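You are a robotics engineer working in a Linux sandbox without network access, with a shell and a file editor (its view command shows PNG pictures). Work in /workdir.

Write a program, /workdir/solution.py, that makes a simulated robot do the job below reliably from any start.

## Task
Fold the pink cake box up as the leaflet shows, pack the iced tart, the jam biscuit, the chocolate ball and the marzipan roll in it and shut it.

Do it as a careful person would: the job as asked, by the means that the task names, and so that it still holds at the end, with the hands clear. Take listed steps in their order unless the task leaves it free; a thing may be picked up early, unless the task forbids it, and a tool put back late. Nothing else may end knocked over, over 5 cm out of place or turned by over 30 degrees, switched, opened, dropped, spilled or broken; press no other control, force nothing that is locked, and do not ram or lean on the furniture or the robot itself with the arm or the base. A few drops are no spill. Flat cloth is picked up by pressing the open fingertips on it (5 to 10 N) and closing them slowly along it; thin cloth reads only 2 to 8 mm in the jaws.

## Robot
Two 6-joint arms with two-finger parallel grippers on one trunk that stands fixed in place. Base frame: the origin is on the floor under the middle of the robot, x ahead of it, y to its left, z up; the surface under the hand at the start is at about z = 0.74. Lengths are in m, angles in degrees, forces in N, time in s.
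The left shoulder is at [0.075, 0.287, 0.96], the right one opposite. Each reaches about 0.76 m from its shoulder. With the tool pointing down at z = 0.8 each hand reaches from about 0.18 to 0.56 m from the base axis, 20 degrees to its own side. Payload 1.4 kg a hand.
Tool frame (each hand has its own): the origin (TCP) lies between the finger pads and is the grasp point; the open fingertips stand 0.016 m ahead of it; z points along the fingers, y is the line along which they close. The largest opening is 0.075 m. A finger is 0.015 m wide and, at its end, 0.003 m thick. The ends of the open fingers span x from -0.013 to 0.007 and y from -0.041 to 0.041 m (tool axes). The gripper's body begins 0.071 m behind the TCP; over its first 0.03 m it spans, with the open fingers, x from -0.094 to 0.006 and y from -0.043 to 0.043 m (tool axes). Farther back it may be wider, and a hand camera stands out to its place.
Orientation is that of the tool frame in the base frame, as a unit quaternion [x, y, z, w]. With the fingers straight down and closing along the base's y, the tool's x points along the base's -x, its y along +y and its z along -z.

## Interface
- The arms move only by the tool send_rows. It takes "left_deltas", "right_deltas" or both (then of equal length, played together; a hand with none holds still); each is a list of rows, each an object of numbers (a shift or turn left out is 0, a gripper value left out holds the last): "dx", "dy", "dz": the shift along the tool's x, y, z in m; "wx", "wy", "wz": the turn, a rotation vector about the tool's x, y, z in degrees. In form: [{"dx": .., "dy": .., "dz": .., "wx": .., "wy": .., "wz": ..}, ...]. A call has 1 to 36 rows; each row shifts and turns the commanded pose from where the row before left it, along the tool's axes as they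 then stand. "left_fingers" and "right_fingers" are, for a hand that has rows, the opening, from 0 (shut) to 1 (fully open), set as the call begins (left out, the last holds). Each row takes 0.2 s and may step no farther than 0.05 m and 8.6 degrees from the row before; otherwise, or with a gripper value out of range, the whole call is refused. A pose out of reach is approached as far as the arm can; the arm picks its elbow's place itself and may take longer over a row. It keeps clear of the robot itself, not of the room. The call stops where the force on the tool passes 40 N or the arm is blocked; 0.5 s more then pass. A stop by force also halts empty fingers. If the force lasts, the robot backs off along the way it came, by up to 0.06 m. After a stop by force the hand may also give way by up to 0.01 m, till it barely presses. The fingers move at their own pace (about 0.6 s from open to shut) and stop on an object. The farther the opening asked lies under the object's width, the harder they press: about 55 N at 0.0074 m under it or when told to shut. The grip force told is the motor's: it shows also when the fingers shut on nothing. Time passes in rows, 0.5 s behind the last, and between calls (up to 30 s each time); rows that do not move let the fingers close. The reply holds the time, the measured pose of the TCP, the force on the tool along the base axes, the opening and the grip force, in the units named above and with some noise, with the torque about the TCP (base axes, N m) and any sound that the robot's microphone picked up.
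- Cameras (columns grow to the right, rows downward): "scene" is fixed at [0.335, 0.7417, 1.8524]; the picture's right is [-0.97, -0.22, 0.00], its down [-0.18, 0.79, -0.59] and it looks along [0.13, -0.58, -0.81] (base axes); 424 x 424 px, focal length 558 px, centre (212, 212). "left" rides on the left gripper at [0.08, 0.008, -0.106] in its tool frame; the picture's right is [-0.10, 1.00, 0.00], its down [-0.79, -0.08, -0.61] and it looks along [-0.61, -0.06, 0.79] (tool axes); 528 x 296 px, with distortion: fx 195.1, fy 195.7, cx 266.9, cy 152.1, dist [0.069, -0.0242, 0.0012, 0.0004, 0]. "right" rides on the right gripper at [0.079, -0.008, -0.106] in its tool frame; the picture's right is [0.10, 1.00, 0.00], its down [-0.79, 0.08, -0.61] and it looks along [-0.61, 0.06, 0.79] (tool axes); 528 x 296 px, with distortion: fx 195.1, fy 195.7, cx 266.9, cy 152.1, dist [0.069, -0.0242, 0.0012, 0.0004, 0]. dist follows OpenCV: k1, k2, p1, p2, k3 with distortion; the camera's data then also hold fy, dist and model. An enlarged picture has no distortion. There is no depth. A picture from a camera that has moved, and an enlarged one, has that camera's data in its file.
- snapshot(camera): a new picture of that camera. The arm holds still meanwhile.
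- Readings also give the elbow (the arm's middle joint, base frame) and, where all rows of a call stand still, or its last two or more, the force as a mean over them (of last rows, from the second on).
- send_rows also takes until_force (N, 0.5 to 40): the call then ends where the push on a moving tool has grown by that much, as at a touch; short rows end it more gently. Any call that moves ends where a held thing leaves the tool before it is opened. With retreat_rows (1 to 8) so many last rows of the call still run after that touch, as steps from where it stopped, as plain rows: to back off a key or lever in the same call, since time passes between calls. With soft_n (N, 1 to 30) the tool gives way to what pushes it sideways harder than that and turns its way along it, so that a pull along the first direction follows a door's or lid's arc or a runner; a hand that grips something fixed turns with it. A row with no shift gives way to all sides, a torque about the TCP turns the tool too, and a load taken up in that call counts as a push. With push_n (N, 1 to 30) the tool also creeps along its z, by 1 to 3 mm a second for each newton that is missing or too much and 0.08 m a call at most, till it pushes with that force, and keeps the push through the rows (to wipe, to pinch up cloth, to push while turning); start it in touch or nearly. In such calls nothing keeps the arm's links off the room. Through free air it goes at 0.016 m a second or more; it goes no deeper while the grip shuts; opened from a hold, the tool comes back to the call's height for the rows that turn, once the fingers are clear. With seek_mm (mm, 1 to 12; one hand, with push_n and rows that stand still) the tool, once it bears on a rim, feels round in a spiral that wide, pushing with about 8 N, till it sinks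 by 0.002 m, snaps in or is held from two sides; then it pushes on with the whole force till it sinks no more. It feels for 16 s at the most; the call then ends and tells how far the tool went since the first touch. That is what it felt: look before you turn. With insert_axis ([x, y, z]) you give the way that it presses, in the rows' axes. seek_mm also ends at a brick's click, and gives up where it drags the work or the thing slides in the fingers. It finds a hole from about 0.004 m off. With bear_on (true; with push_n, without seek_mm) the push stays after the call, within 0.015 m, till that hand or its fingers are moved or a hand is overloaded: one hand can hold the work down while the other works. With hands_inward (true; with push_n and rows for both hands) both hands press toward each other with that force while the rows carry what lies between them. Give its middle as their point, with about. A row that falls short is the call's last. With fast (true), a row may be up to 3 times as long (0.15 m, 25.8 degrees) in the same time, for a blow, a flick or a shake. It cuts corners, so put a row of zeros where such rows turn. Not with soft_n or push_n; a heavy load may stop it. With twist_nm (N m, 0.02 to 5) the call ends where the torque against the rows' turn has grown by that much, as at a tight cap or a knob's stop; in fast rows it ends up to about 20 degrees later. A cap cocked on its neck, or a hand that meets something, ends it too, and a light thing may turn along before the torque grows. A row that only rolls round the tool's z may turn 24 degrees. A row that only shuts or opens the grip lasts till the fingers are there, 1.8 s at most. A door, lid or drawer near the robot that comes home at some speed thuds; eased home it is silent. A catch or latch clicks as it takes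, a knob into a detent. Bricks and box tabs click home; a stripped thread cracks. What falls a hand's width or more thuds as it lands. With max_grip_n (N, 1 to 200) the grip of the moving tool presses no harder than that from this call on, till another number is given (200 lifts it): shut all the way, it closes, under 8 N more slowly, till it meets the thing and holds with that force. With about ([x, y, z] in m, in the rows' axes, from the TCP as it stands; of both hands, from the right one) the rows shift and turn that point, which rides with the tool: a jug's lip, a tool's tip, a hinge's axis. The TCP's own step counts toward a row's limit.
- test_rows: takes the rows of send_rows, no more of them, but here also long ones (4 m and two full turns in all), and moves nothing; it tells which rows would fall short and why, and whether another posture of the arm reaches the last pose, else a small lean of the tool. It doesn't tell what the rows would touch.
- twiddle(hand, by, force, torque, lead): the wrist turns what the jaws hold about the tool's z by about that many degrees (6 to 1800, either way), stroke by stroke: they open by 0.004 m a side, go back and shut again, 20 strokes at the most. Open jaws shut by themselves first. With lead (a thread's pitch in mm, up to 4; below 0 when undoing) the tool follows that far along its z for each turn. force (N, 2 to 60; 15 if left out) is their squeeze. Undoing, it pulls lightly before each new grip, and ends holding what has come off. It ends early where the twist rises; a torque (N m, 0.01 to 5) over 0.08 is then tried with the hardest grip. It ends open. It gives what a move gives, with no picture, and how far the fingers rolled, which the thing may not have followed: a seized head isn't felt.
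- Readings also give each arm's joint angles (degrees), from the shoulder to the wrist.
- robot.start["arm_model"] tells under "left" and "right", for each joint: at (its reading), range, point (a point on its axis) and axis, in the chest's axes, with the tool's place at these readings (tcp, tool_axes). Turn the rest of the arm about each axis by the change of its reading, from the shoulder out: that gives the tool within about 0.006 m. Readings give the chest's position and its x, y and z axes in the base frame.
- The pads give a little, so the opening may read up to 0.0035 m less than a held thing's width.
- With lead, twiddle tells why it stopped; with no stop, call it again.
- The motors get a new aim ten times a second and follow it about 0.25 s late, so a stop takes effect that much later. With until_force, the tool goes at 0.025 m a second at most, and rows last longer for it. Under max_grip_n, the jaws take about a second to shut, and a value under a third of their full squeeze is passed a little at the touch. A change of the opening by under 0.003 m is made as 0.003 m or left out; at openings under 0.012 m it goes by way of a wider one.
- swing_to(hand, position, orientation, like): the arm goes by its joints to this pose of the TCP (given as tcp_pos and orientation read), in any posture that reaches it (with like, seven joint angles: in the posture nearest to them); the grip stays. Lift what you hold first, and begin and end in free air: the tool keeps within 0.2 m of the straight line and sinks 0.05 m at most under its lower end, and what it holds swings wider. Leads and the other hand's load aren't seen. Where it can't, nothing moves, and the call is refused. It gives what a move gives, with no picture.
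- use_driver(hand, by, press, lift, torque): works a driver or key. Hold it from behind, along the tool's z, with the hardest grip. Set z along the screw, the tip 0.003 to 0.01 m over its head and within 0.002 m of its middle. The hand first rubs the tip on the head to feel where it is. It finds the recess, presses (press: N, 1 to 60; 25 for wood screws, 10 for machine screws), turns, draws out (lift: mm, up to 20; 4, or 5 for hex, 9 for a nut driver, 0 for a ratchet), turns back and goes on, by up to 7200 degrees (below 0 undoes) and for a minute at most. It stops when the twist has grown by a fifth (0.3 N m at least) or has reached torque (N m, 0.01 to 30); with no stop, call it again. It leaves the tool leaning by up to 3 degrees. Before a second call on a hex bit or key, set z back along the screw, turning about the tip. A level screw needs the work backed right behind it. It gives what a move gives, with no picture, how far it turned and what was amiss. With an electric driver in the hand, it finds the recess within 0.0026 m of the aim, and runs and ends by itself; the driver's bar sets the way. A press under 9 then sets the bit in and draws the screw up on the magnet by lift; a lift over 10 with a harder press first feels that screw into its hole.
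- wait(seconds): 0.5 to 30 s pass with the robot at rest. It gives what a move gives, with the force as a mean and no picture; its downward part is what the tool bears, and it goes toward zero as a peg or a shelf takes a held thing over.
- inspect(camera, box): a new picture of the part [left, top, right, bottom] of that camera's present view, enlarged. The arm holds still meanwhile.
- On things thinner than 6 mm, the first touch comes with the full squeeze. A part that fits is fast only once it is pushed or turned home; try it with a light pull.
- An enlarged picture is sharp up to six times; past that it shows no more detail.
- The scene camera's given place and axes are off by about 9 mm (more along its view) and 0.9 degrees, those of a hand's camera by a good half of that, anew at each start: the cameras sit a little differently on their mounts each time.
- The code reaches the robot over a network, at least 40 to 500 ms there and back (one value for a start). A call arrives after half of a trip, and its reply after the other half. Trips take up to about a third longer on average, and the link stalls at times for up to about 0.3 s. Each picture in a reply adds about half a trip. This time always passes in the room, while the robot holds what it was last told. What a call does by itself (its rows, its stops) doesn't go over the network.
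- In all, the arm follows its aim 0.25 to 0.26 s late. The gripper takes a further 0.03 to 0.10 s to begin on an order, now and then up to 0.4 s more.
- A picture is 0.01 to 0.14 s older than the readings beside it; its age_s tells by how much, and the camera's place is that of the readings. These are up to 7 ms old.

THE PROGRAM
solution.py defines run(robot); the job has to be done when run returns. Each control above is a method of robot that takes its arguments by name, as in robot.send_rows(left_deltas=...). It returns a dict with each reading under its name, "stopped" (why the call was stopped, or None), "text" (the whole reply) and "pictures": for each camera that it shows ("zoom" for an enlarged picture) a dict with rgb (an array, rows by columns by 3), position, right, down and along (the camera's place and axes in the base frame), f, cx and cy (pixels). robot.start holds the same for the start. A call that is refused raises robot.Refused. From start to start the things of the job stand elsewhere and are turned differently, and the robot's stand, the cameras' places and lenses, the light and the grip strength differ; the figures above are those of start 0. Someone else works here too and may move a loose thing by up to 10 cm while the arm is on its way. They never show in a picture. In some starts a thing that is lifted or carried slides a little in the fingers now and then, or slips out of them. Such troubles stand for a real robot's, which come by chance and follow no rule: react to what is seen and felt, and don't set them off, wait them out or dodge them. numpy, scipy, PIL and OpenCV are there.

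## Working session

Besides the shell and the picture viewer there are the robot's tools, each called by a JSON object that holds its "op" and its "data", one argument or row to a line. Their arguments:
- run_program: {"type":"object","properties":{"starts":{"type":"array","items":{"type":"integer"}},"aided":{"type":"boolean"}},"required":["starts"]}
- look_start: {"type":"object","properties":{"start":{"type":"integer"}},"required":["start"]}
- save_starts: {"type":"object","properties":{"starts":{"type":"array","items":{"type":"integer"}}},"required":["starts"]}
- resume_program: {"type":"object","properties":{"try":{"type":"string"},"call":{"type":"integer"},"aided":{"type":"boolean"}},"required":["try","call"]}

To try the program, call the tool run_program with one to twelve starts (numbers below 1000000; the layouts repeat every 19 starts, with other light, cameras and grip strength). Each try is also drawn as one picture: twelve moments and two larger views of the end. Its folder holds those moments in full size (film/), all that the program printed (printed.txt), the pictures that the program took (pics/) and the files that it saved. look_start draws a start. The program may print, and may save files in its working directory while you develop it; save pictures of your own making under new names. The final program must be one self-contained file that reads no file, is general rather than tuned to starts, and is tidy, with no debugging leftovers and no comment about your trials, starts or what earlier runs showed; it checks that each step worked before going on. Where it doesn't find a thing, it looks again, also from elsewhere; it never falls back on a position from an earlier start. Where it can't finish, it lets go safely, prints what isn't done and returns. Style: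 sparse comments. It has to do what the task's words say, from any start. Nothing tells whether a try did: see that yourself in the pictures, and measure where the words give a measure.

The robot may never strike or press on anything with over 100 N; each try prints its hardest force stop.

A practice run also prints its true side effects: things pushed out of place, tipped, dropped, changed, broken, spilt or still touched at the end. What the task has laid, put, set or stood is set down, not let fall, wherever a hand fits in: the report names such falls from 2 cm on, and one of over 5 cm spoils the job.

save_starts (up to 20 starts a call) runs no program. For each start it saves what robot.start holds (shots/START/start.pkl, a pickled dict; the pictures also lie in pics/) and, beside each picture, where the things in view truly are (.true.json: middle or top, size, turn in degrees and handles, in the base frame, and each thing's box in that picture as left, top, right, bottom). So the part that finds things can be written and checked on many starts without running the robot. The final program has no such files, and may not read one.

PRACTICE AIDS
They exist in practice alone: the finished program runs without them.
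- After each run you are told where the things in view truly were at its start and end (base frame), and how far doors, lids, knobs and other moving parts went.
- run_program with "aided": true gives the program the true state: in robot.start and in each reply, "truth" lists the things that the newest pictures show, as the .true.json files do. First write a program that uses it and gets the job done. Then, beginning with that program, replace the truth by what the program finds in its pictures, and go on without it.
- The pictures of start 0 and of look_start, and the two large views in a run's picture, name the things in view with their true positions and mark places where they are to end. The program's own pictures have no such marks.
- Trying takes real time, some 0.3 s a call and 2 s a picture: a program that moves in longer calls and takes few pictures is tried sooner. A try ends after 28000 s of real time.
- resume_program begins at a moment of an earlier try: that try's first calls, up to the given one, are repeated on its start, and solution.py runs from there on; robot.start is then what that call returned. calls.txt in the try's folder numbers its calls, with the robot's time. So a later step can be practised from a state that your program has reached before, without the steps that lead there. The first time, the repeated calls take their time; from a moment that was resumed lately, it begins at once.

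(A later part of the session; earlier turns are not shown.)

```bash
cd /workdir; cat src/e_fold.py
```

```text
# ---------------------------------------------------------------- folding

BACK_POSE = vec(403, 174, 75)
# For each ear, as its sweep begins and ends: the hand's heading, where it leans and how far, and the tips' height.
SWEEPS = {
    'left front ear': ((80, -40, 22, 18), (75, -125, 22, 19)),
    'left back ear': ((-68, -70, 50, 24), (-68, -70, 32, 24)),
    'right front ear': ((100, 65, 38, 18), (55, 110, 30, 20)),
    'right back ear': ((68, 70, 50, 24), (68, 70, 32, 24)),
}


def sprung(angle):
    """Where a crease comes to rest after it was held at an angle."""
    return 0.634 * angle - 5


class Folder(Hands):
    EARS = vec(370, 230, 2)

    def check_grip(self, arm, flap):
        if not 0.4 < arm.width < 8:
            raise Failure(f'the {flap} is not in the fingers')

    def pinch(self, arm, flap, edge, outward, camera_side, press=18, squeeze=16, tilt=31):
        """Bends a flat flap up: one finger stands on the panel behind it, the other takes its edge along."""
        tilted = lambda angle: rot(np.cross(outward, Z), angle) @ hand(bearing(-camera_side))
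        middle = lambda height: self.on(flap, edge, {flap: 0.85 * self.angle(flap)}) * [1, 1, 0] - 33 * outward + height * Z
        R = tilted(-1.2)
        self.hover(arm, middle(60), R)
        self.go(arm, (middle(10), R), step=15)
        self.look(arm)
        self.go(arm, (middle(CARD / 2), R), force=-5 * Z, step=5, pause=1)
        self.feel_table(arm, O, CARD / 2)
        self.go(arm, (middle(CARD / 2), R), force=-press * Z, step=5)
        self.move(arm, opening=54 - np.clip(self.angle(flap) - 8, 0, 20) / 2, max_grip_n=squeeze)
        at = pad(R, -outward, arm.width + 2)
        anchor = self.where(arm, at) * [1, 1, 0] + CARD * Z
        self.go(arm, (anchor, tilted(tilt)), force=-press * Z, at=at, swing=8)
        self.note('tilted', arm, at)
        self.go(arm, (anchor + 2 * Z, tilted(tilt)), at=at, opening=75, max_grip_n=200)
        self.go(arm, (anchor + 45 * Z, tilted(tilt / 2)), at=at)
        self.loosen(9, 2)
        self.peer(arm, middle(125), tilted(20), flap, self.angle(flap) + vec(3, 12), 4)
        self.note('rest', arm, at)

    def lift_flap(self, flap, edge, outward, camera_side, enough):
        for count in range(8):
            self.pinch(self.left, flap, edge, outward, camera_side)
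            if self.angle(flap) > enough * min(1, 1.2 - count / 10):
                return
        raise Failure(f'the {flap} does not come off the table')

    def scoop(self, arm, flap, edge, A, opening=44):
        """Slides a finger under a flap that stands off the table and grips it; returns the point held."""
        angle = np.clip(self.angle(flap) * 1.25 + 25, 50, 85)
        R = self.held(flap, edge, A, {flap: angle})[1]
        outward = np.cross(Z, PANELS[flap][2])
        at = pad(R, outward, opening) + lower_corner(R)
        self.hover(arm, self.on(flap, edge) + 15 * outward + 35 * Z, R, at=at)
        overlap = min(22, (self.on(flap, edge)[2] - 4.5) / -R[2, 2])
        under = self.on(flap, edge) + overlap * R[:, 2]
        self.go(arm, (under + 16 * outward + 10 * Z, R), at=at, opening=opening, step=15)
        self.go(arm, (under + 16 * outward, R), (under - 2 * outward, R), at=at, step=6)
        self.note('under', arm, at)
        point = edge + overlap * A[:, 2]
        self.go(arm, self.held(flap, point, A, {flap: angle}), opening=0, step=12, pause=1)
        self.expect(flap, angle, 5)
        self.loosen(4, 2)
        self.note(f'gripped {overlap:.0f} {arm.width:.2f}', arm)
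        self.check_grip(arm, flap)
        return point

    def shift_box(self, goal):
        """Carries the box by its front wall to a pose (x, y, yaw)."""
        arm, grip = self.left, self.held('front', vec(-90, 0, 0), astride(X, Y), {'front': 90})
        self.hover(arm, grip[0] + 50 * Z, grip[1])
        self.go(arm, grip, step=15)
        self.move(arm, opening=0)
        self.carry(arm, (grip[0] + 2 * Z, grip[1]), goal)
        self.go(arm, grip, force=-2 * Z)
        self.move(arm, opening=75)
        self.peer(arm, grip[0] + 70 * Z, grip[1])

    def sweep_ear(self, arm, ear, top=150, push=1.5):
        """Takes an ear round with the shut fingers until it's bent well past the right angle."""
        side, end = arm.side, 1 if 'back' in ear else -1
        start = min(self.angle(ear), 90) - 8
        first, last = vec(*SWEEPS[ear][0]), vec(*SWEEPS[ear][1])

        def pose(angle):
            *axes, height = first + (last - first) * np.clip((angle - 20) / 90, 0, 1)
            return self.on(ear, vec((HALF_DEPTH + height) * end, 130.5 * side, -11), {ear: angle}), \
                hand(axes[0], heading(axes[1]), axes[2])

        def inward(angle):
            return unit(self.on(ear, Z, {ear: angle}) - self.on(ear, O, {ear: angle}))

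        tip, R = pose(start)
        self.hover(arm, tip - 60 * R[:, 2], R)
        self.go(arm, (tip - 50 * R[:, 2], R), opening=0, pause=1)
        self.go(arm, (tip, R), step=12)
        self.note('behind', arm)
        self.move(arm, *[self.aim(arm, *pose(a), push * min(a / 90, 1) * inward(a)) for a in np.linspace(start + 10, top, 14)], step=10)
        self.note('swept', arm)
        self.wait(6)
        self.note('held', arm)
        self.go(arm, *map(pose, np.linspace(top, 80, 5)))
        tip, R = pose(80)
        self.go(arm, (tip + 60 * Z, R))
        wall = PANELS[ear][0]
        self.expect(wall, self.angle(wall) - 4, 4)
        self.loosen(2, 1)
        self.peer(arm, vec(30 - 20 * end, 110 * side, 130), hand(-68 * side, heading(-70 * side), 25), ear, (86, 3), 3)
        self.note('rest', arm)
        return self.angle(ear) > 45

    def fold_ear(self, arm, ear):
        if not any(self.sweep_ear(arm, ear) for _ in range(3)):
            raise Failure(f'the {ear} does not fold in')

    def fold_front(self):
        """Stands the front wall up, turns the box by it to where the wrist has room, and bends it well over."""
        arm = self.left
        for side in (1,) if self.state[2] > -12 else (-1, 1):
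            edge, A = vec(-110.5, 30 * side, 0), astride(X, side * Y)
            if self.angle('front') < 36:
                self.lift_flap('front', edge, -X, side * Y, 36)
            point = self.scoop(arm, 'front', edge, A)
            at = lambda angle: self.held('front', point, A, {'front': angle})
            self.go(arm, *map(at, np.linspace(self.angle('front'), 90, 3)), force=-8 * Z, step=10)
            self.expect('front', 90, 3)
            self.carry(arm, (self.where(arm) + 3 * Z, at(90)[1]), BACK_POSE if side > 0 else vec(370, 240, 22))
            self.note('carried', arm)
            top = 145 if side > 0 else 100
            self.go(arm, *map(at, np.linspace(90, top, 12)), force=-10 * Z, step=10)
            self.note('over', arm)
            self.wait(8)
            self.go(arm, *map(at, np.linspace(top, 90, 6)), force=-4 * Z)
            self.move(arm, opening=75)
            self.withdraw(arm)
            self.expect('front', sprung(top), 2)
            self.look(arm)
            self.note('front done', arm)

    def fold_back(self):
        """Takes the lid round by its wing, and the back wall with it, while the other hand holds the floor down."""
        arm, A = self.left, astride(-Y, -X, -20)
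        self.lift_flap('left wing', vec(180, 125.5, 0), Y, -X, 20)
        self.pin(self.right, vec(-10, -40, 0), hand(0, X, 30), 17)
        point = self.scoop(arm, 'left wing', vec(166, 125.5, 0), A)
        at = lambda back, lid: self.held('left wing', point, A, {'back': back, 'lid': lid, 'left wing': 65})
        lid = lambda back: np.interp(back, [0, 25, 50, 90, 120, 144], [0, -30, -55, -70, -76, -80])
        self.move(arm, *[self.aim(arm, *at(b, lid(b)), (5 + (b > 75)) * rot(Y, -b) @ Z) for b in np.linspace(0, 144, 16)], step=8)
        self.note('over', arm)
        self.wait(12)
        self.note('held', arm)
        self.go(arm, *[at(90 + 54 * s, -42 - 38 * s) for s in (0.75, 0.5, 0.25, 0)], step=10)
        tip, R = at(90, -42)
        self.move(arm, opening=50)
        self.go(arm, (tip - 40 * R[:, 2], R))
        self.move(arm, opening=75)
        for flap, angle, doubt in (('back', 76, 5), ('lid', -37, 6), ('left wing', 35, 4),
                                   ('left back ear', -3, 4), ('right back ear', -3, 4)):
            self.expect(flap, angle, doubt)
        self.loosen(7, 3)
        self.look(arm)
        self.note('back done', arm)
        self.withdraw(self.right)
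        self.park(self.right)

    def fold_ears(self):
        left, right = self.arms
        self.shift_box(self.EARS)
        self.park(left)
        self.pin(right, vec(10, -50, 0), hand(-30, heading(30), 30))
        for ear in ('left front ear', 'left back ear'):
            self.fold_ear(left, ear)
        self.withdraw(right)
        self.park(right)
        self.pin(left, vec(0, 50, 0), hand(-75, heading(-90), 35))
        for ear in ('right front ear', 'right back ear'):
            self.fold_ear(right, ear)

    def stand_front(self, arm):
        """Nudges the front wall upright, so that its ears sink below the side walls' tops."""
        R = hand(70, Y, 25)
        outside = lambda gap, z=35: (vec(-HALF_DEPTH - 4 - gap, -45, z), R)
        self.travel(arm, self.aim(arm, *outside(25, 75)), 0)
        self.go(arm, outside(25), step=15)
        self.go(arm, outside(0), force=2 * X, step=6, pause=3)
        self.note('stood', arm)
        self.go(arm, outside(15), outside(15, 75))
        self.expect('front', 86, 3)

    def fold_right_side(self):
        left, right = self.arms
        self.stand_front(right)
        self.lift_side(right)
        self.raise_side(right)
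        self.withdraw(left)
        self.hold_ear(left)
        self.loosen(5, 3)
        self.hover(right, vec(-5, -150, 105), hand(0, X, 15))
        self.roll_side(right)
        if not self.lock_side(right):
            raise Failure('the right tabs do not click')
        self.withdraw(left, opening=34)
        self.loosen(3, 2)

    def fold_left_side(self):
        left, right = self.arms
        self.lift_side(left)
        self.raise_side(left)
        self.roll_side(left)
        if not self.lock_side(left):
            raise Failure('the left tabs do not click')
        self.leave_wall(left)
        for flap, angle, doubt in (('left wing', 15, 12), ('right wing', 0, 8), ('lid', -41, 8), ('tuck', 0, 4)):
            self.expect(flap, angle, doubt)
        self.loosen(3, 2)
        self.peer(left, vec(20, 110, 170), hand(0, X, 30))
        self.leave_wall(right)
        self.park(right)

    def leave_wall(self, arm):
        self.go(arm, (self.where(arm), hand(0, X, 15)))
        self.move(arm, opening=30)
        self.withdraw(arm)
        self.move(arm, opening=75)

    def lift_side(self, arm):
        for slant in (3, 6, 1, 4, 8):
            self.lift_edge(arm, slant)
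            if self.on(arm.name + ' inner', vec(0, 197 * arm.side, 0))[2] > 15:
                return
        raise Failure(f'the {arm.name} side does not come off the table')

    def lift_edge(self, arm, slant, push=8):
        """Raises a side flap's free edge by pushing a pad against it and drawing it up."""
        side, name = arm.side, arm.name
        inward = -side * Y

        def aim(y, z, force=O, tilt=slant):
            R = rot(X, -tilt * side) @ hand(0, X, tilt / 2)
            return self.aim(arm, vec(0, y * side, z), R, force, pad(R, side * Y))

        R = rot(X, -8 * side) @ hand(0)
        at = pad(R, side * Y)
        self.hover(arm, vec(0, 205 * side, 70), R, at=at)
        self.move(arm, aim(203, 14), step=15)
        self.look(arm)
        self.move(arm, aim(202, 0, -8 * Z), aim(197, 0, push * inward - 8 * Z), aim(197, 0, push * inward - 3 * Z), step=4)
        self.move(arm, aim(197, 5, push * inward + Z), step=2)
        self.move(arm, aim(193, 18, 3.5 * inward + Z), aim(177, 37, 2.5 * inward + Z, 6), aim(150, 50, 2 * inward + Z, 12), step=5)
        self.note('lifted', arm, at)
        self.wait(2)
        self.move(arm, aim(190, 50, O, 12), aim(215, 70, O, 12))
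        for part, angle, doubt in (('outer', 1, 1.5), ('top', 33, 10), ('inner', 6, 4)):
            self.expect(f'{name} {part}', angle, doubt)
        self.look(arm, name + ' top', (35, 15, 0), 7)
        self.note('rest', arm, at)

    def raise_side(self, arm):
        """Takes the outer wall up with a pad under the inner one and holds it till its crease has set."""
        side, name = arm.side, arm.name
        R = rot(X, -35 * side) @ hand(0, X, 10)
        at = pad(R, side * Y, 56)
        aim = lambda y, z, force=O: self.aim(arm, vec(0, y * side, z), R, force, at)

        def arc(angle, force=1.5):
            y, z, _ = vec(91, 0, 0) + 69 * heading(angle)
            return aim(y, z, force * rot(X, side * angle) @ Z)

        _, y, z = np.abs(self.on(name + ' inner', vec(0, 197.2 * side, 0)))
        low = max(z - 26, 4)
        y -= 0.7 * (z - low)
        self.move(arm, aim(y + 32, low + 25), aim(y + 16, low), opening=56, step=12)
        self.note('before', arm, at)
        self.move(arm, aim(y, low), *map(arc, (16, 30)), step=5)
        self.note('under', arm, at)
        self.move(arm, *map(arc, (45, 60, 75, 88, 97)), step=7)
        self.note('up', arm, at)
        self.wait(6)
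        self.move(arm, arc(75, 0), arc(50, 0), aim(175, 60), aim(205, 80))
        for part, angle, doubt in (('outer', 47, 6), ('top', 31, 5), ('inner', 7, 3)):
            self.expect(f'{name} {part}', angle, doubt)
        self.look(arm)
        self.note('rest', arm, at)

    def hold_ear(self, arm, lean=35):
        """Holds the back wall by its ear, just short of upright: any farther and it gets under the side wall's top."""
        final = vec(26, 88 * arm.side, 24), hand(0, X, lean)

        def pose(back):
            Q = rot(-Y, back - 90)
            return HALF_DEPTH * X + Q @ (final[0] - HALF_DEPTH * X), Q @ final[1]

        tip, R = pose(min(self.angle('back'), 85))
        self.hover(arm, tip - 55 * R[:, 2], R)
        self.go(arm, (tip - 45 * R[:, 2], R), opening=34, pause=1)
        self.go(arm, (tip, R), step=12)
        self.move(arm, opening=0)
        self.note('ear gripped', arm)
        self.move(arm, self.aim(arm, *pose(82), -3 * Z), self.aim(arm, *pose(91), -6 * Z), step=5, pause=1)
        self.go(arm, (self.where(arm) + pose(87)[0] - pose(92)[0], pose(87)[1]), step=3, pause=2)
        self.expect('back', 87, 2)
        self.note('ear down', arm)

    def fork_wall(self, arm, y, z, tilt, opening):
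        """The pose astride a side wall that has the outer fingertip at (y, z)."""
        R = rot(X, -arm.side * tilt) @ hand(0, X, 15)
        return vec(-8, arm.side * y, z) - R @ pad(R, arm.side * Y, opening), R

    def roll_side(self, arm):
        """Takes the flap over the ears with one finger while the other backs the outer wall."""
        forks = lambda *stages: [self.fork_wall(arm, *stage, 48) for stage in stages]
        self.go(arm, *forks((212, 76, 30), (202, 48, 30)), opening=48)
        self.note('behind', arm)
        self.go(arm, *forks((180, 50, 30), (149, 58, 35), (114, 56, 40)), step=8)
        self.note('115', arm)
        self.go(arm, *forks((102, 47, 42), (96, 41, 34), (93, 35, 24)), step=5)
        self.note('180', arm)
        self.go(arm, self.fork_wall(arm, 91, 36, 19, 37), opening=37, step=5, max_grip_n=30)
        self.note('narrow', arm)

    def lock_side(self, arm):
        """Strokes the inner wall down, squeezes its tabs over their slots and drags them home with a light grip."""
        self.clicks = 0
        self.go(arm, self.fork_wall(arm, 90, 36, 12, 26), opening=26, step=5, max_grip_n=30, pause=1)
        self.go(arm, self.fork_wall(arm, 89, 28, 3, 26), self.fork_wall(arm, 89, 20, 0, 26), force=-2 * Z, step=4, pause=1)
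        self.note('stroked', arm)
        y = 91.5
        for height in (20, 26, 26, 14, 26, 26):
            self.go(arm, self.fork_wall(arm, y, height, 0, 15), opening=15, step=6, pause=1, max_grip_n=200)
            self.go(arm, self.fork_wall(arm, y, height, 0, 6), force=-2 * Z, opening=0, max_grip_n=18, pause=3)
            self.note('squeezed', arm)
            if arm.width > 8:
                self.move(arm, opening=0, max_grip_n=200, pause=1)
                self.note('hard', arm)
            y, z = np.abs(self.where(arm)[1:]) + (3, 0)
            self.move(arm, opening=0, max_grip_n=7, pause=2)
            self.move(arm, self.aim(arm, *self.fork_wall(arm, y, z, 0, 6), -7 * Z),
                      self.aim(arm, *self.fork_wall(arm, y, 5, 0, 6), -13 * Z), step=5, pause=3)
            self.note('slid', arm)
            if self.clicks:
                break
            self.go(arm, self.fork_wall(arm, y, 4, 0, 6), opening=15, max_grip_n=200)
        self.move(arm, opening=0, max_grip_n=200)
        for part in ('outer', 'top', 'inner', 'front ear', 'back ear'):
            self.expect(f'{arm.name} {part}', 90, 0.5)
            self.fixed.add(f'{arm.name} {part}')
        self.expect('front', 87, 1.5)
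        self.expect('back', 88, 1.5)
        return self.clicks > 0
```

```bash
cd /workdir; cat src/f_pack.py src/h_job.py
```

```text
# ---------------------------------------------------------------- packing; cakes are kept track of in the base frame

GRIP_HEIGHT, CAKE_GRIP = 2, 4.5
PACK_POSE = vec(335, 140, 38)
TRAY_VIEWS = ((420, -230, 80), (470, -190, 0), (330, -200, 0), (420, -120, 80), (420, -330, 70), (400, 20, 60))
Plan = namedtuple('Plan', 'room lean take give goal')


def leaning(yaw, lean):
    return hand(yaw, heading(yaw), lean)


def arm_room(arm, tip, R):
    """How far a pose in the base frame is from the joints' ends (degrees) and from the robot's body (2 mm)."""
    joints = inverse(arm.side, tip, R)
    balls, radii = arm_balls(arm.side, joints)[3:], BALL_RADII[3:]
    return min(joint_margin(joints), np.min(balls[:, 0] - radii - np.where(balls[:, 2] - radii < 905, 164, 125)) / 2)


def cake_outline(name, find):
    cake = CAKES[name]
    ends = [O] if find.axis is None else [20 * heading(find.axis), -20 * heading(find.axis)]
    return np.vstack([find.foot + end + cake.width / 2 * RING + 0.7 * cake.height * Z for end in ends])


class Packer(Folder):
    def spot(self, name, share=1):
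        return vec(*self.state[:2], FLOOR) + share * rot(Z, self.state[2]) @ vec(*CAKES[name].spot, 0)

    def inside_box(self, point):
        o, B = box_frame(self.state)
        return np.all(np.abs((point - o) @ B)[:2] < (HALF_DEPTH, HALF_WIDTH))

    def sight(self, name, picture, around, reach):
        """The best match for a cake on the tray or the table near a place, or in the box."""
        camera, others = self.right.camera(self.state), [find.foot for find in self.cakes.values()] + [O]
        finds = [Find(0, around, None)]
        for level, centre, span, doubt in ((TRAY, around, reach, 0), (TABLE, around, reach, 0.08), (FLOOR, self.state, 90, 0.08)):
            find = find_cake(picture, *camera, name, vec(*centre[:2], level), span)
            if self.inside_box(find.foot) == (level == FLOOR) and cdist([find.foot], others).min() > 25:
                finds.append(find._replace(score=find.score - doubt))
        return max(finds, key=attrgetter('score'))

    def survey_cakes(self, name):
        """Searches for the cakes from above until the one named is found."""
        for _ in TRAY_VIEWS:
            x, y, yaw = TRAY_VIEWS[self.surveys % len(TRAY_VIEWS)]
            self.surveys += 1
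            self.travel(self.right, within_reach(-1, vec(x, y, 940), leaning(yaw, -12)), 75)
            picture = self.snapshot(self.right)
            for each in CAKES:
                if each not in self.cakes and (find := self.sight(each, picture, vec(420, y + 30, TABLE), 270)).score > 0.64:
                    self.cakes[each] = find
                    self.places += [find.foot] * int(find.foot[2] == TRAY)
            if name in self.cakes:
                return
        raise Failure(f'the {name} is not to be found')

    def plan(self, name, goals, headings):
        """The lean, the goal and the headings at both ends that leave the right hand most room."""
        cake, find, (o, B) = CAKES[name], self.cakes[name], box_frame(self.state)
        card = o + np.r_[self.rim(), place(self.state[ANGLES], FACE, FACE_OWNER)[0]] @ B.T
        things = np.vstack([card[card[:, 2] > TABLE + 4]] + [cake_outline(*item) for item in self.cakes.items() if item[0] != name])

        def room(foot, yaw, lean, opening):
            R, tip = leaning(yaw, lean), foot + GRIP_HEIGHT * Z
            least = min(arm_room(self.right, tip, R), arm_room(self.right, tip + 70 * Z, R),
                        *[2 * hand_distance((things - tip - rise * Z) @ R, opening).min() + 12 for rise in (0, 30)])
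            return min(least, 12) + least / 20

        plans = []
        for lean in range(-20, 45, 4):
            yaws = range(-120, 131, 10) if find.axis is None else (find.axis, find.axis + 180)
            here, take = max((room(find.foot, yaw, lean, min(75, cake.width + 26)), yaw) for yaw in yaws)
            for goal in goals:
                there, give = max((room(goal, yaw, lean, cake.width + 4), yaw) for yaw in headings)
                plans.append(Plan(min(here, there) - abs(lean - 22) / 10, lean, take, give, goal))
        return max(plans, key=attrgetter('room'))

    def next_move(self, name):
        """Plans a cake's way into the box, or else to a handier place on the tray."""
        turns = np.arange(-30, 61, 10) if self.cakes[name].axis is None else 90
        plans = [self.plan(name, [self.spot(name)], np.atleast_1d(self.state[2] + turns))]
        if plans[0].room < 1:
            taken = [find.foot for find in self.cakes.values()]
            free = [goal for goal in self.places + [vec(*np.mean(self.places, 0)[:2], TRAY)] if cdist([goal], taken).min() > 60]
            plans += [self.plan(name, free, range(-90, 91, 30))] if free else []
        return max(plans, key=attrgetter('room'))

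    def recheck(self, name, reach, sure=0.6):
        """Looks at a cake again; tells whether it still stands about where it was thought to."""
        before = self.cakes.pop(name)
        picture = self.snapshot(self.right)
        find = find_cake(picture, *self.right.camera(self.state), name, before.foot, reach)
        if find.score < sure:
            find = max(find, self.sight(name, picture, before.foot, 120), key=attrgetter('score'))
        self.note(f'saw {find.score:.2f} {(find.foot - before.foot)} {find.axis}')
        if find.score < min(sure, 0.52):
            return False
        self.cakes[name] = find
        return np.linalg.norm(find.foot - before.foot) < reach

    def holding(self, name):
        return 0.65 * CAKES[name].width < self.right.width < CAKES[name].width + 2

    def pick(self, name, plan):
        """Takes a cake up by its sides; returns the tool's point at its foot, or None."""
        arm, cake = self.right, CAKES[name]
        corner = lower_corner(leaning(0, plan.lean))

        def aim(height, force=O):
            _, foot, axis = self.cakes[name]
            yaw = plan.take if axis is None else plan.take + wrap(axis - plan.take, 180)
            R = leaning(yaw, plan.lean)
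            return self.aim_world(arm, foot + heading(yaw) + (height - R[2] @ corner) * Z, R, force)

        self.travel(arm, aim(80), 75)
        if not self.recheck(name, 40):
            return None
        self.move(arm, aim(52), step=15)
        if not self.recheck(name, 15):
            return None
        (eye, axes), find = arm.camera(self.state), self.cakes[name]
        ray = axes.T @ (find.foot + 15 * Z - eye)
        self.move(arm, aim(52), aim(8), step=10, opening=min(75, cake.width + 26))
        self.move(arm, aim(0, -6 * Z), step=4, pause=1)
        self.feel_table(arm, corner, find.foot[2] - TABLE)
        eye, axes = arm.camera(self.state, arm.looked_from)
        middle = eye + axes @ ray * (find.foot[2] + 15 - eye[2]) / (axes[2] @ ray)
        self.cakes[name] = find._replace(foot=vec(*middle[:2], find.foot[2]))
        self.move(arm, aim(GRIP_HEIGHT), step=5, pause=1)
        self.note(f'before {self.cakes[name].foot - self.pose(arm)[0]}')
        self.move(arm, opening=0, max_grip_n=CAKE_GRIP, pause=6)
        tip, R = self.pose(arm)
        along, offset = unit(R[:, 0] * [1, 1, 0]), self.cakes[name].foot - tip
        foot = R.T @ (np.clip(offset @ along, -2, 4) * along + offset[2] * Z)
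        self.note(f'offset {offset @ along:.1f} {offset @ R[:, 1]:.1f} {offset[2]:.1f}')
        self.note(f'grip {foot}', arm)
        if self.holding(name):
            self.move(arm, aim(30), step=12)
        return foot if self.holding(name) else None

    def put(self, name, plan, foot):
        """Carries a cake over and sets it down; tells whether it stayed in the fingers till then."""
        arm, packing = self.right, self.inside_box(plan.goal)
        R = leaning(plan.give, plan.lean)
        goal = lambda share=1: self.spot(name, share) if packing else plan.goal
        aim = lambda height, share=1: self.aim_world(arm, goal(share) + height * Z, R, at=foot)
        for _ in range(3):
            above = aim(62 if packing else 40)
            self.move(arm, *self.transit(arm, above, 62 if packing else 40), step=25, swing=7)
            if not self.holding(name):
                return False
            if not packing:
                break
            if not self.look(arm):
                raise Failure('the box is lost from sight')
            if np.linalg.norm(aim(62)[0] - above[0]) < 15:
                break
        self.move(arm, aim(62 if packing else 40), aim(30), step=8, pause=1)
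        self.snapshot(arm)
        for share in (1, 0.85, 0.7):
            self.move(arm, aim(30, share), aim(-2, share), step=6, pause=1)
            self.note('down', arm, foot)
            if self.where(arm, foot)[2] < goal()[2] - TABLE + 5:
                break
        held = self.holding(name)
        self.move(arm, opening=CAKES[name].width + 4, max_grip_n=200, pause=1)
        self.move(arm, aim(85, share), step=12)
        self.move(arm, opening=75)
        self.cakes[name] = Find(1, goal(share), None if self.cakes[name].axis is None else plan.give)
        return held

    def pack_cake(self, name):
        for _ in range(7):
            if name not in self.cakes:
                self.survey_cakes(name)
            if np.linalg.norm(self.cakes[name].foot - self.spot(name)) < 21:
                return
            plan = self.next_move(name)
            self.note(f'{name} plan {np.rint(plan[:4])}')
            foot = self.pick(name, plan)
            if foot is not None and self.put(name, plan, foot):
                self.recheck(name, 14, 0.3)
            elif self.right.width < 74:
                self.move(self.right, opening=min(75, CAKES[name].width + 20), max_grip_n=200)
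                self.cakes.pop(name, None)
        raise Failure(f'the {name} does not get into the box')


# ---------------------------------------------------------------- the job

class Job(Closer):
    def survey(self):
        """Searches the table for the box from above, from several places if need be."""
        for place_ in ((330, 190), (330, 330), (400, 60), (430, 220)):
            self.travel(self.left, (vec(*place_, 960), hand(0, X, -15)), 75)
            scene = Picture(self.robot.snapshot(camera='scene')['pictures']['scene'])
            self.state[:2] = 400, place_[1]
            if self.adopt(self.search(self.left, self.snapshot(self.left), 192, np.arange(-180, 180, 8), scene)):
                self.note('found', self.left)
                return
        raise Failure('the box is not to be found')

    def find_blank(self):
        self.park(self.right)
        for _ in range(4):
            self.survey()
            goal = self.in_free_area(420, 200 if self.state[2] > -12 else 280, self.state[2])[:2]
            if np.linalg.norm(self.state[:2] - goal) < 25:
                return
            self.drag(goal)
        raise Failure('the blank does not slide into place')

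    def set_box(self):
        arm, grip = self.left, (vec(-12, 88, 28), hand(0, X, 15))
        self.hover(arm, grip[0] + 60 * Z, grip[1])
        self.go(arm, grip, opening=40, step=15)
        self.move(arm, opening=0)
        self.carry(arm, (grip[0] + Z, grip[1]), PACK_POSE)
        self.move(arm, opening=40)
        self.withdraw(arm)
        self.move(arm, opening=75)
        self.look(arm)
        self.note('set', arm)
        self.park(arm)

    def pack(self):
        self.cakes, self.places, self.surveys = {}, [], 0
        for name in CAKES:
            self.pack_cake(name)
        self.park(self.right)

    def crease_lid(self):
        self.clamp_lid()
        self.steer_lid(self.left, SIDE_CLAMP, -5, vec(338, 142, 12))
        self.crease_tuck()
        self.fold_right_wing()

    def hand_over_lid(self):
        self.steer_lid(self.left, SIDE_CLAMP, 15, self.state[BOX].copy())
        self.fork_tuck()
        self.move(self.left, opening=40)
        self.withdraw(self.left, 90)
        self.steer_lid(self.right, FORK, -3, self.state[BOX].copy())

    def close_lid(self):
        self.guide_left_wing()
        self.shut_lid()
        self.withdraw(self.left)
        self.peer(self.left, vec(-60, 60, 170), hand(0))
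        self.note('end', self.left)
        for arm in self.arms:
            self.park(arm)

    STEPS = ('find_blank', 'fold_front', 'fold_back', 'fold_ears', 'fold_right_side', 'fold_left_side', 'set_box', 'pack',
             'crease_lid', 'hand_over_lid', 'close_lid')
```

```bash
cd /workdir; cat src/g_shut.py; sed -n 1,222p src/a_geometry.py
```

```text
# ---------------------------------------------------------------- the lid

SIDE_CLAMP = 'lid', vec(168, 72, 0), astride(-Y, X, -30)
FORK = 'lid', vec(201, -5, 7), astride(-X, -Y, -45)
SHUT_POSE = vec(420, 130, 22)


class Closer(Packer):
    def frame(self, flap, angle):
        return panel_frames(self.angles({flap: angle}))[flap]

    def in_box(self, arm):
        return self.where(arm), box_frame(self.state)[1].T @ self.pose(arm)[1]

    def other(self, arm):
        return self.left if arm is self.right else self.right

    def bend_wing(self, arm, R, turning, top):
        """Takes a wing round with the shut fingers, pushing as hard as it takes while the hand that holds the lid
        pushes back. Returns the angle reached and a function that gives both hands' commands for other angles."""
        wing, inward, holder = arm.name + ' wing', -arm.side * Y, self.other(arm)

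        def pose(angle):
            (o, F), Q = self.frame(wing, angle), rot(Z, turning * angle / top) @ R
            along = F.T @ Q[:, 2]
            behind = 4 - 12 * min(0, along[2]) / max(along @ inward, 0.45)
            return o + F @ vec(180, 113 * arm.side, -behind), Q

        def commands(angle, share, grip):
            (point, Q), force = pose(angle), share * self.frame(wing, angle)[1] @ push
            return {arm: [self.aim(arm, point, Q, force)],
                    holder: [self.aim(holder, point, grip[1], -force - 1.5 * Z, grip[1].T @ (point - grip[0]))]}

        start = min(self.angle(wing), 80) - 14
        tip, Q = pose(start)
        self.hover(arm, tip - 60 * Q[:, 2], Q)
        self.note('hover', arm)
        tip, Q = pose(start)
        self.go(arm, (tip - 50 * Q[:, 2], Q), opening=0, pause=1)
        self.go(arm, (tip, Q), step=12)
        grip, goal, push, lag = self.in_box(holder), start + 14, O, 0
        for _ in range(14):
            step = min(top - goal, np.clip((24 if goal < 85 else 15) - lag, 0, 24))
            push = push + 2 * Z * np.clip(90 - goal, 0, step) / 90
            goal += step
            self.run(commands(goal, 1, grip), step=10)
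            origin, H = self.in_box(holder)
            finger = grip[0] + grip[1] @ H.T @ (self.where(arm) - origin)
            miss = self.frame(wing, goal)[1].T @ (pose(goal)[0] - finger)
            lag = np.degrees(miss[2] / 33)
            self.note(f'goal {goal:.0f} lag {lag:.0f} dr {miss @ inward:.0f} push {push}', arm)
            if goal - lag > top - 4 or push[2] > 5:
                break
            push = push + 0.08 * (miss[2] * Z + (miss @ inward) * inward)
        return goal - lag, commands

    def fold_right_wing(self, top=148):
        arm = self.right
        angle, commands = self.bend_wing(arm, hand(45, heading(60), 65), -30, top)
        self.wait(6)
        self.note('held', arm)
        grip = self.held(*SIDE_CLAMP)
        for back, share in ((top - 20, 0.4), (top - 45, 0.1), (65, 0)):
            self.run(commands(back, share, grip))
        self.withdraw(arm, 60)
        self.move(arm, opening=75)
        self.loosen(5, 3)
        self.expect('lid', self.angle('lid'), 3)
        self.expect('right wing', 0.634 * angle - 5, 4)
        self.look(arm)
        self.note('rest', arm)

    def guide_left_wing(self):
        """Holds the wing in while the other hand lowers the lid, until the wall has taken it."""
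        arm = self.left
        _, commands = self.bend_wing(arm, hand(90, heading(-75), 50), 0, 106)
        paths = {arm: [], self.right: []}
        for lid in np.linspace(self.angle('lid'), 54, 16):
            self.expect('lid', lid, 3)
            for each, command in commands(106, 1, self.held(*FORK)).items():
                paths[each] += command
        self.run(paths, pause=1)
        self.note('guided', arm)
        self.withdraw(arm, 50)
        self.expect('left wing', 87, 1)
        self.steer_lid(self.right, FORK, 58, SHUT_POSE)
        self.right.trim()
        self.note('lowered', self.right)

    def crease_tuck(self, top=105):
        """Bends the tuck over in a firm grip while the other hand takes the lid back."""
        arm, grip = self.right, ('tuck', vec(249, -48, 0), astride(-X, -Y, -60))
        self.hover(arm, vec(20, -150, 160), hand(45, heading(60), 60))
        self.note('hover', arm)
        tip, R = self.held(*grip)
        self.go(arm, (tip - 75 * R[:, 2], R))
        self.go(arm, (tip, R), opening=50, step=15)
        self.move(arm, opening=0, max_grip_n=200)
        self.note('gripped', arm)
        start = self.angle('lid'), self.angle('tuck')

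        def swing(first, last, count):
            shapes = [{'lid': lid, 'tuck': tuck} for lid, tuck in np.linspace(first, last, count)]
            self.run({arm: [self.aim(arm, *self.held(*grip, shape)) for shape in shapes],
                      self.left: [self.aim(self.left, *self.held(*SIDE_CLAMP, shape), -1.5 * Z) for shape in shapes]})

        swing(start, (-20, top), 20)
        self.note('swung', arm)
        self.wait(6)
        self.note('held', arm)
        swing((-20, top), (-5, 60), 8)
        self.move(arm, opening=40)
        self.withdraw(arm, 70)
        self.move(arm, opening=75)
        self.loosen(5, 3)
        self.expect('lid', -5, 3)
        self.expect('tuck', 60, 4)
        self.note('rest', arm)

    def fork(self, out=0, up=0):
        """The pose astride the lid and the folded tuck; the hand doesn't follow a lid that is nearly shut."""
        F = self.frame('lid', min(self.angle('lid'), 58))[1]
        return self.on('lid', FORK[1]) + F @ vec(out, 0, -up), F @ FORK[2]

    def fork_tuck(self):
        """Comes down on the tuck with one finger while the other passes behind the lid; the tuck's spring is the grip."""
        arm = self.right
        self.hover(arm, *self.fork(88))
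        self.note('hover', arm)
        along = -self.frame('lid', self.angle('lid'))[1][:, 0]
        self.go(arm, self.fork(48), opening=40, step=15, pause=1)
        self.note('above', arm)
        for out, force in ((33, 1.5), (18, 2.5), (3, 2.5)):
            self.go(arm, self.fork(out), force=force * along, step=8)
            self.note(f'down {out}', arm)
        self.go(arm, self.fork(), force=1.5 * along, opening=17, max_grip_n=200, pause=3)
        self.expect('tuck', 150, 4)
        self.note('squeezed', arm)

    def steer_lid(self, arm, grip, lid, goal):
        """Takes the box to a pose and its lid to an angle with the hand that holds the lid."""
        start, path = np.r_[self.state[BOX], self.angle('lid')], []
        for share in np.linspace(0, 1, 5):
            *self.state[BOX], angle = start + share * (np.r_[goal, lid] - start)
            path.append(self.aim(arm, *self.held(*grip, {'lid': angle}), -1.5 * Z))
        self.move(arm, *path, step=12, swing=5, pause=1)
        self.expect('lid', lid, 4)
        self.loosen(8, 3)

    def clamp_lid(self):
        arm = self.left
        outside = lambda d: self.held('lid', SIDE_CLAMP[1] + d * vec(0.15, 1, 0) + 6 * Z, SIDE_CLAMP[2])
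        self.hover(arm, *outside(85))
        self.note('hover', arm)
        self.go(arm, outside(50), outside(0), step=15)
        self.go(arm, self.held(*SIDE_CLAMP), opening=0, pause=3)
        self.expect('left wing', 0, 1)
        self.note('clamped', arm)

    def shut_lid(self):
        arm, R = self.left, hand(-45, heading(-60), 22)
        on_lid = lambda angle, gap=0: (self.on('lid', vec(182, 55, -CARD - gap), {'lid': angle}), R)
        self.hover(arm, on_lid(60)[0] + 60 * Z, R)
        self.note('hover', arm)
        angle = 162 - self.angle('back')
        self.expect('lid', angle, 2)
        self.run({arm: [self.aim(arm, *on_lid(angle, 35))], self.right: [self.aim(self.right, *self.fork(), -Z)]}, openings={arm: 0}, step=10, pause=1)
        self.note('low', self.right)
        self.go(arm, on_lid(angle), force=-2 * Z, step=10)
        self.note('on lid', arm)
        self.go(self.right, self.fork(2, 5), opening=27, pause=1)
        self.note('opened', self.right)
        for out in (12, 24, 40):
            self.expect('lid', angle + out / 8, 2)
            self.run({arm: [self.aim(arm, *on_lid(angle + out / 8), -2 * Z)], self.right: [self.aim(self.right, *self.fork(out, 5))]}, step=8)
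            self.note(f'out {out}', self.right)
        self.go(self.right, self.fork(55, 35))
        self.note('right off', self.right)
        self.go(arm, on_lid(85), force=-2 * Z, step=6)
        self.note('85', arm)
        self.go(arm, on_lid(90), force=-6 * Z, step=6)
        self.note('90', arm)
        self.wait(8)
        self.note('held', arm)
        self.go(arm, on_lid(90), on_lid(85), on_lid(70), on_lid(50), step=6)
        self.note('up', arm)
        for flap, angle in (('lid', 91), ('tuck', 95), ('left wing', 89), ('right wing', 89)):
            self.expect(flap, angle, 2)
"""Folds the roll-end cake box, packs the four cakes and shuts it. Lengths are in mm, angles in degrees."""
from collections import namedtuple
from itertools import product
from operator import attrgetter

import cv2
import numpy as np
from scipy.ndimage import gaussian_filter1d, map_coordinates
from scipy.spatial.distance import cdist
from scipy.spatial.transform import Rotation

X, Y, Z = np.eye(3)
O = np.zeros(3)
DOWN = np.diag([-1.0, 1.0, -1.0])
TABLE = 740.0


class Failure(Exception):
    pass


def vec(*values):
    return np.array(values, float)


def unit(v):
    return np.asarray(v, float) / np.linalg.norm(v)


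def turn(rotvec):
    return cv2.Rodrigues(np.radians(np.asarray(rotvec, float)))[0]


def rot(axis, angle):
    return turn(unit(axis) * angle)


def rotvec(R):
    return np.degrees(Rotation.from_matrix(R).as_rotvec())


def heading(angle):
    return rot(Z, angle) @ X


def bearing(v):
    return np.degrees(np.arctan2(v[1], v[0]))


def wrap(angle, period=360):
    return (angle + period / 2) % period - period / 2


# ---------------------------------------------------------------- arm kinematics; a pose is (fingertips, tool axes)

TIP = vec(0, 0, 16)
JOINT_RANGE = np.array([[-148, 173], [-88, 118], [32, 175], [-88, 88], [2, 178], [-118, 118]], float)
JOINT_STIFFNESS = vec(80, 80, 80, 10, 10, 10) * 1000
JOINT_DRAG = vec(0.1, 0.35, 0.28, 0.17, 0.17, 0.17)
UPPER_ARM, FOREARM, ELBOW_BEND, REACH = 264.0, 252.3, np.radians(13.77), 507.0


def shoulder(side):
    return vec(60, 300 * side, 960)


def inverse(side, tip, R, reach=np.inf):
    wrist = tip - 43.8 * R[:, 0] - 182.4 * R[:, 2] - shoulder(side)
    out = heading(bearing(wrist))
    z = R[:, 2]
    pitch = np.arctan2(z @ out, z[2]) % (2 * np.pi)
    r, h = wrist @ out - 20 - 74 * np.sin(pitch), wrist[2] - 74 * np.cos(pitch)
    r = min(r, np.sqrt(reach ** 2 - h * h))
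    c = (r * r + h * h - UPPER_ARM ** 2 - FOREARM ** 2) / (2 * UPPER_ARM * FOREARM)
    elbow = np.arccos(np.clip(c, -1, 1))
    q2 = np.arctan2(r, h) - np.arctan2(FOREARM * np.sin(elbow), UPPER_ARM + FOREARM * np.cos(elbow))
    q3 = elbow + ELBOW_BEND
    x = out * np.cos(pitch) - Z * np.sin(pitch)
    roll = np.arctan2(np.cross(x, R[:, 0]) @ z, x @ R[:, 0])
    lean = np.arcsin(np.clip(z @ np.cross(Z, out), -1, 1))
    return np.degrees([-side * np.arctan2(out[1], out[0]), q2, q3, pitch - q2 - q3,
                       np.pi / 2 + side * lean, -side * roll])


def links(side, joints):
    """The pose, and a point on each joint's axis and that axis."""
    q = np.radians(joints)
    out = heading(-side * joints[0])
    across = vec(-out[1], out[0], 0)
    link = lambda a: out * np.sin(a) + Z * np.cos(a)
    pitch = q[1] + q[2] + q[3]
    p2 = shoulder(side) + 20 * out
    p3 = p2 + UPPER_ARM * link(q[1])
    p4 = p3 + FOREARM * link(q[1] + q[2] - ELBOW_BEND)
    p5 = p4 + 74 * link(pitch)
    lean = side * (q[4] - np.pi / 2)
    x0, z = link(pitch + np.pi / 2), link(pitch) * np.cos(lean) + across * np.sin(lean)
    x = rot(z, -side * joints[5]) @ x0
    points = np.array([shoulder(side), p2, p3, p4, p5, p5])
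    axes = np.array([-side * Z, across, across, across, -side * x0, -side * z])
    return p5 + 43.8 * x + 182.4 * z, np.c_[x, np.cross(z, x), z], points, axes


def forward(side, joints):
    return links(side, joints)[:2]


def jacobian(side, joints):
    tip, _, points, axes = links(side, joints)
    return np.c_[np.cross(axes, tip - points), axes].T


def within_reach(side, tip, R):
    """The pose, drawn in toward the shoulder and turned as far as the joints' ranges call for."""
    return forward(side, np.clip(inverse(side, tip, R, 504), JOINT_RANGE[:, 0] + 2, JOINT_RANGE[:, 1] - 2))


def joint_margin(joints):
    return min(np.min(joints - JOINT_RANGE[:, 0]), np.min(JOINT_RANGE[:, 1] - joints))


HAND_BALLS = np.array([[-50, 0, -155], [-80, 54, -84], [-80, -54, -84], [85, 0, -134], [15, 0, -120],
                       [-12, 55, -55], [-12, -55, -55], [0, 30, -10], [0, -30, -10]], float)
BALL_RADII = vec(50, 20, 20, 36, 22, 28, 24, 22, 14, 14, 14, 8, 12, 12, 8, 8)


def arm_balls(side, joints):
    """The centres of balls that cover the arm from the elbow on."""
    tip, R, (_, _, elbow, wrist, hub, _), axes = links(side, joints)
    motor = 75 * side * axes[4]
    return np.r_[np.linspace(elbow, wrist, 4), [(wrist + hub) / 2 + motor, hub + motor, hub], tip + HAND_BALLS @ R.T]


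def hand_hulls(opening):
    """The corners of the two fingers and of the gripper's body, in the tool's axes from the fingertips."""
    finger = np.array([[4, 0, 0], [-4, 3, 0], *product((7, -70), (0, 27), (-86,))]) + opening / 2 * Y
    return finger, finger * [1, -1, 1], np.array(list(product((7, -94), (-50, 50), (-86, -110))))


def hand_distance(points, opening):
    """How far points, given in the tool's axes from the fingertips, are from the fingers, gripper and camera."""
    x, y, height = points[:, 0], np.abs(points[:, 1]), -points[:, 2]
    fingers = np.max([x - 7, 0.6 * (-x - 7 - 1.4 * height), opening / 2 - y, y - opening / 2 - 2.5 - 0.3 * height,
                      -height, height - 63], 0)
    body = np.max([x - 7, -x - 94, y - 40 - 0.27 * opening, 63 - height], 0)
    return np.min([fingers, body, np.linalg.norm(points - [80, 0, -130], axis=1) - 30], 0)


# ---------------------------------------------------------------- the box; x points to the lid, y to the left

CARD = 1.5
HALF_DEPTH, HALF_WIDTH, HEIGHT = 58.5, 90.8, 52.0
EAR = [(60, 88.5), (60, 138.5), (64.5, 142.5), (93, 142.5), (106.5, 118), (109, 88.5)]
WING = [(112.5, 82.4), (114.5, 91), (120, 100), (133, 112), (146, 120), (158, 125.5), (202.5, 125.5), (217.5, 82.4)]


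def mirrored(half):
    return half + [(x, -y) for x, y in half[::-1]]


def scaled(outline, sx, sy):
    return [(x * sx, y * sy) for x, y in outline]


# Each panel: its parent, a point on its crease, the crease's axis and its outline on the flat blank.
PANELS = {
    'floor': (None, O, X, mirrored([(-58.5, 90.8), (58.5, 90.8)])),
    'front': ('floor', -58.5 * X, Y, mirrored([(-100.2, 3), (-103, 7.4), (-110.5, 10.5), (-110.5, 88.5), (-58.5, 88.5)])),
    'back': ('floor', 58.5 * X, -Y, mirrored([(58.5, 88.5), (110.7, 88.5)])),
    'lid': ('back', 110.7 * X, -Y, mirrored([(110.7, 82.4), (223.5, 82.4)])),
    'tuck': ('lid', 223.5 * X, -Y, mirrored([(223.5, 78), (247, 78), (256, 76), (263, 71), (267.5, 64), (269.5, 55)])),
}
for _name, _s in (('left', 1), ('right', -1)):
    for _part, _parent, _y, _outline in (
            ('outer', 'floor', 90.8, [(-58.5, 90.8), (-58.5, 142.8), (58.5, 142.8), (58.5, 90.8)]),
            ('top', _name + ' outer', 142.8, [(-55.5, 142.8), (-55.5, 147.6), (55.5, 147.6), (55.5, 142.8)]),
            ('inner', _name + ' top', 147.6, [(-55.5, 147.6), (-52.7, 197.2), (52.7, 197.2), (55.5, 147.6)]),
            ('front ear', 'front', 88.5, scaled(EAR, -1, 1)),
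            ('back ear', 'back', 88.5, EAR),
            ('wing', 'lid', 82.4, WING)):
        PANELS[f'{_name} {_part}'] = (_parent, _y * _s * Y, _s * X, scaled(_outline, 1, _s))
FLAPS = list(PANELS)[1:]


def panel_frames(angles):
    """Where each panel's flat coordinates lie in the box's frame, for the angles of FLAPS."""
    frames = {'floor': (CARD / 2 * Z, np.eye(3))}
    for name, angle in zip(FLAPS, angles):
        parent, point, axis, _ = PANELS[name]
        (o, R), Q = frames[parent], turn(axis * angle)
        frames[name] = (o + R @ (point - Q @ point), R @ Q)
    return frames


def rim_points(step):
    points, tangents, owners = [], [], []
    for i, (_, _, _, outline) in enumerate(PANELS.values()):
        corners = np.c_[outline, np.zeros(len(outline))]
        for a, b in zip(corners, np.roll(corners, -1, 0)):
            n = int(np.ceil(np.linalg.norm(b - a) / step))
            points += [a + (b - a) * k / n for k in range(n)]
            tangents += [(b - a) / n] * n
            owners += [i] * n
    return np.array(points), np.array(tangents), np.array(owners)


def face_points(step):
    grid = np.mgrid[-110:270:step, -192:197:step].reshape(2, -1).T.astype(float)
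    inside = [(x, y, 0, i) for i, panel in enumerate(PANELS.values()) for x, y in grid
              if cv2.pointPolygonTest(np.float32(panel[3]), (x, y), True) > 1]
    return np.array(inside)[:, :3], np.array(inside)[:, 3].astype(int)


RIM, RIM_STEP, RIM_OWNER = rim_points(5)
FACE, FACE_OWNER = face_points(16)


def place(angles, points, owners):
    origins, axes = map(np.array, zip(*panel_frames(angles).values()))
    return origins[owners] + np.einsum('nij,nj->ni', axes[owners], points), axes[owners]
```

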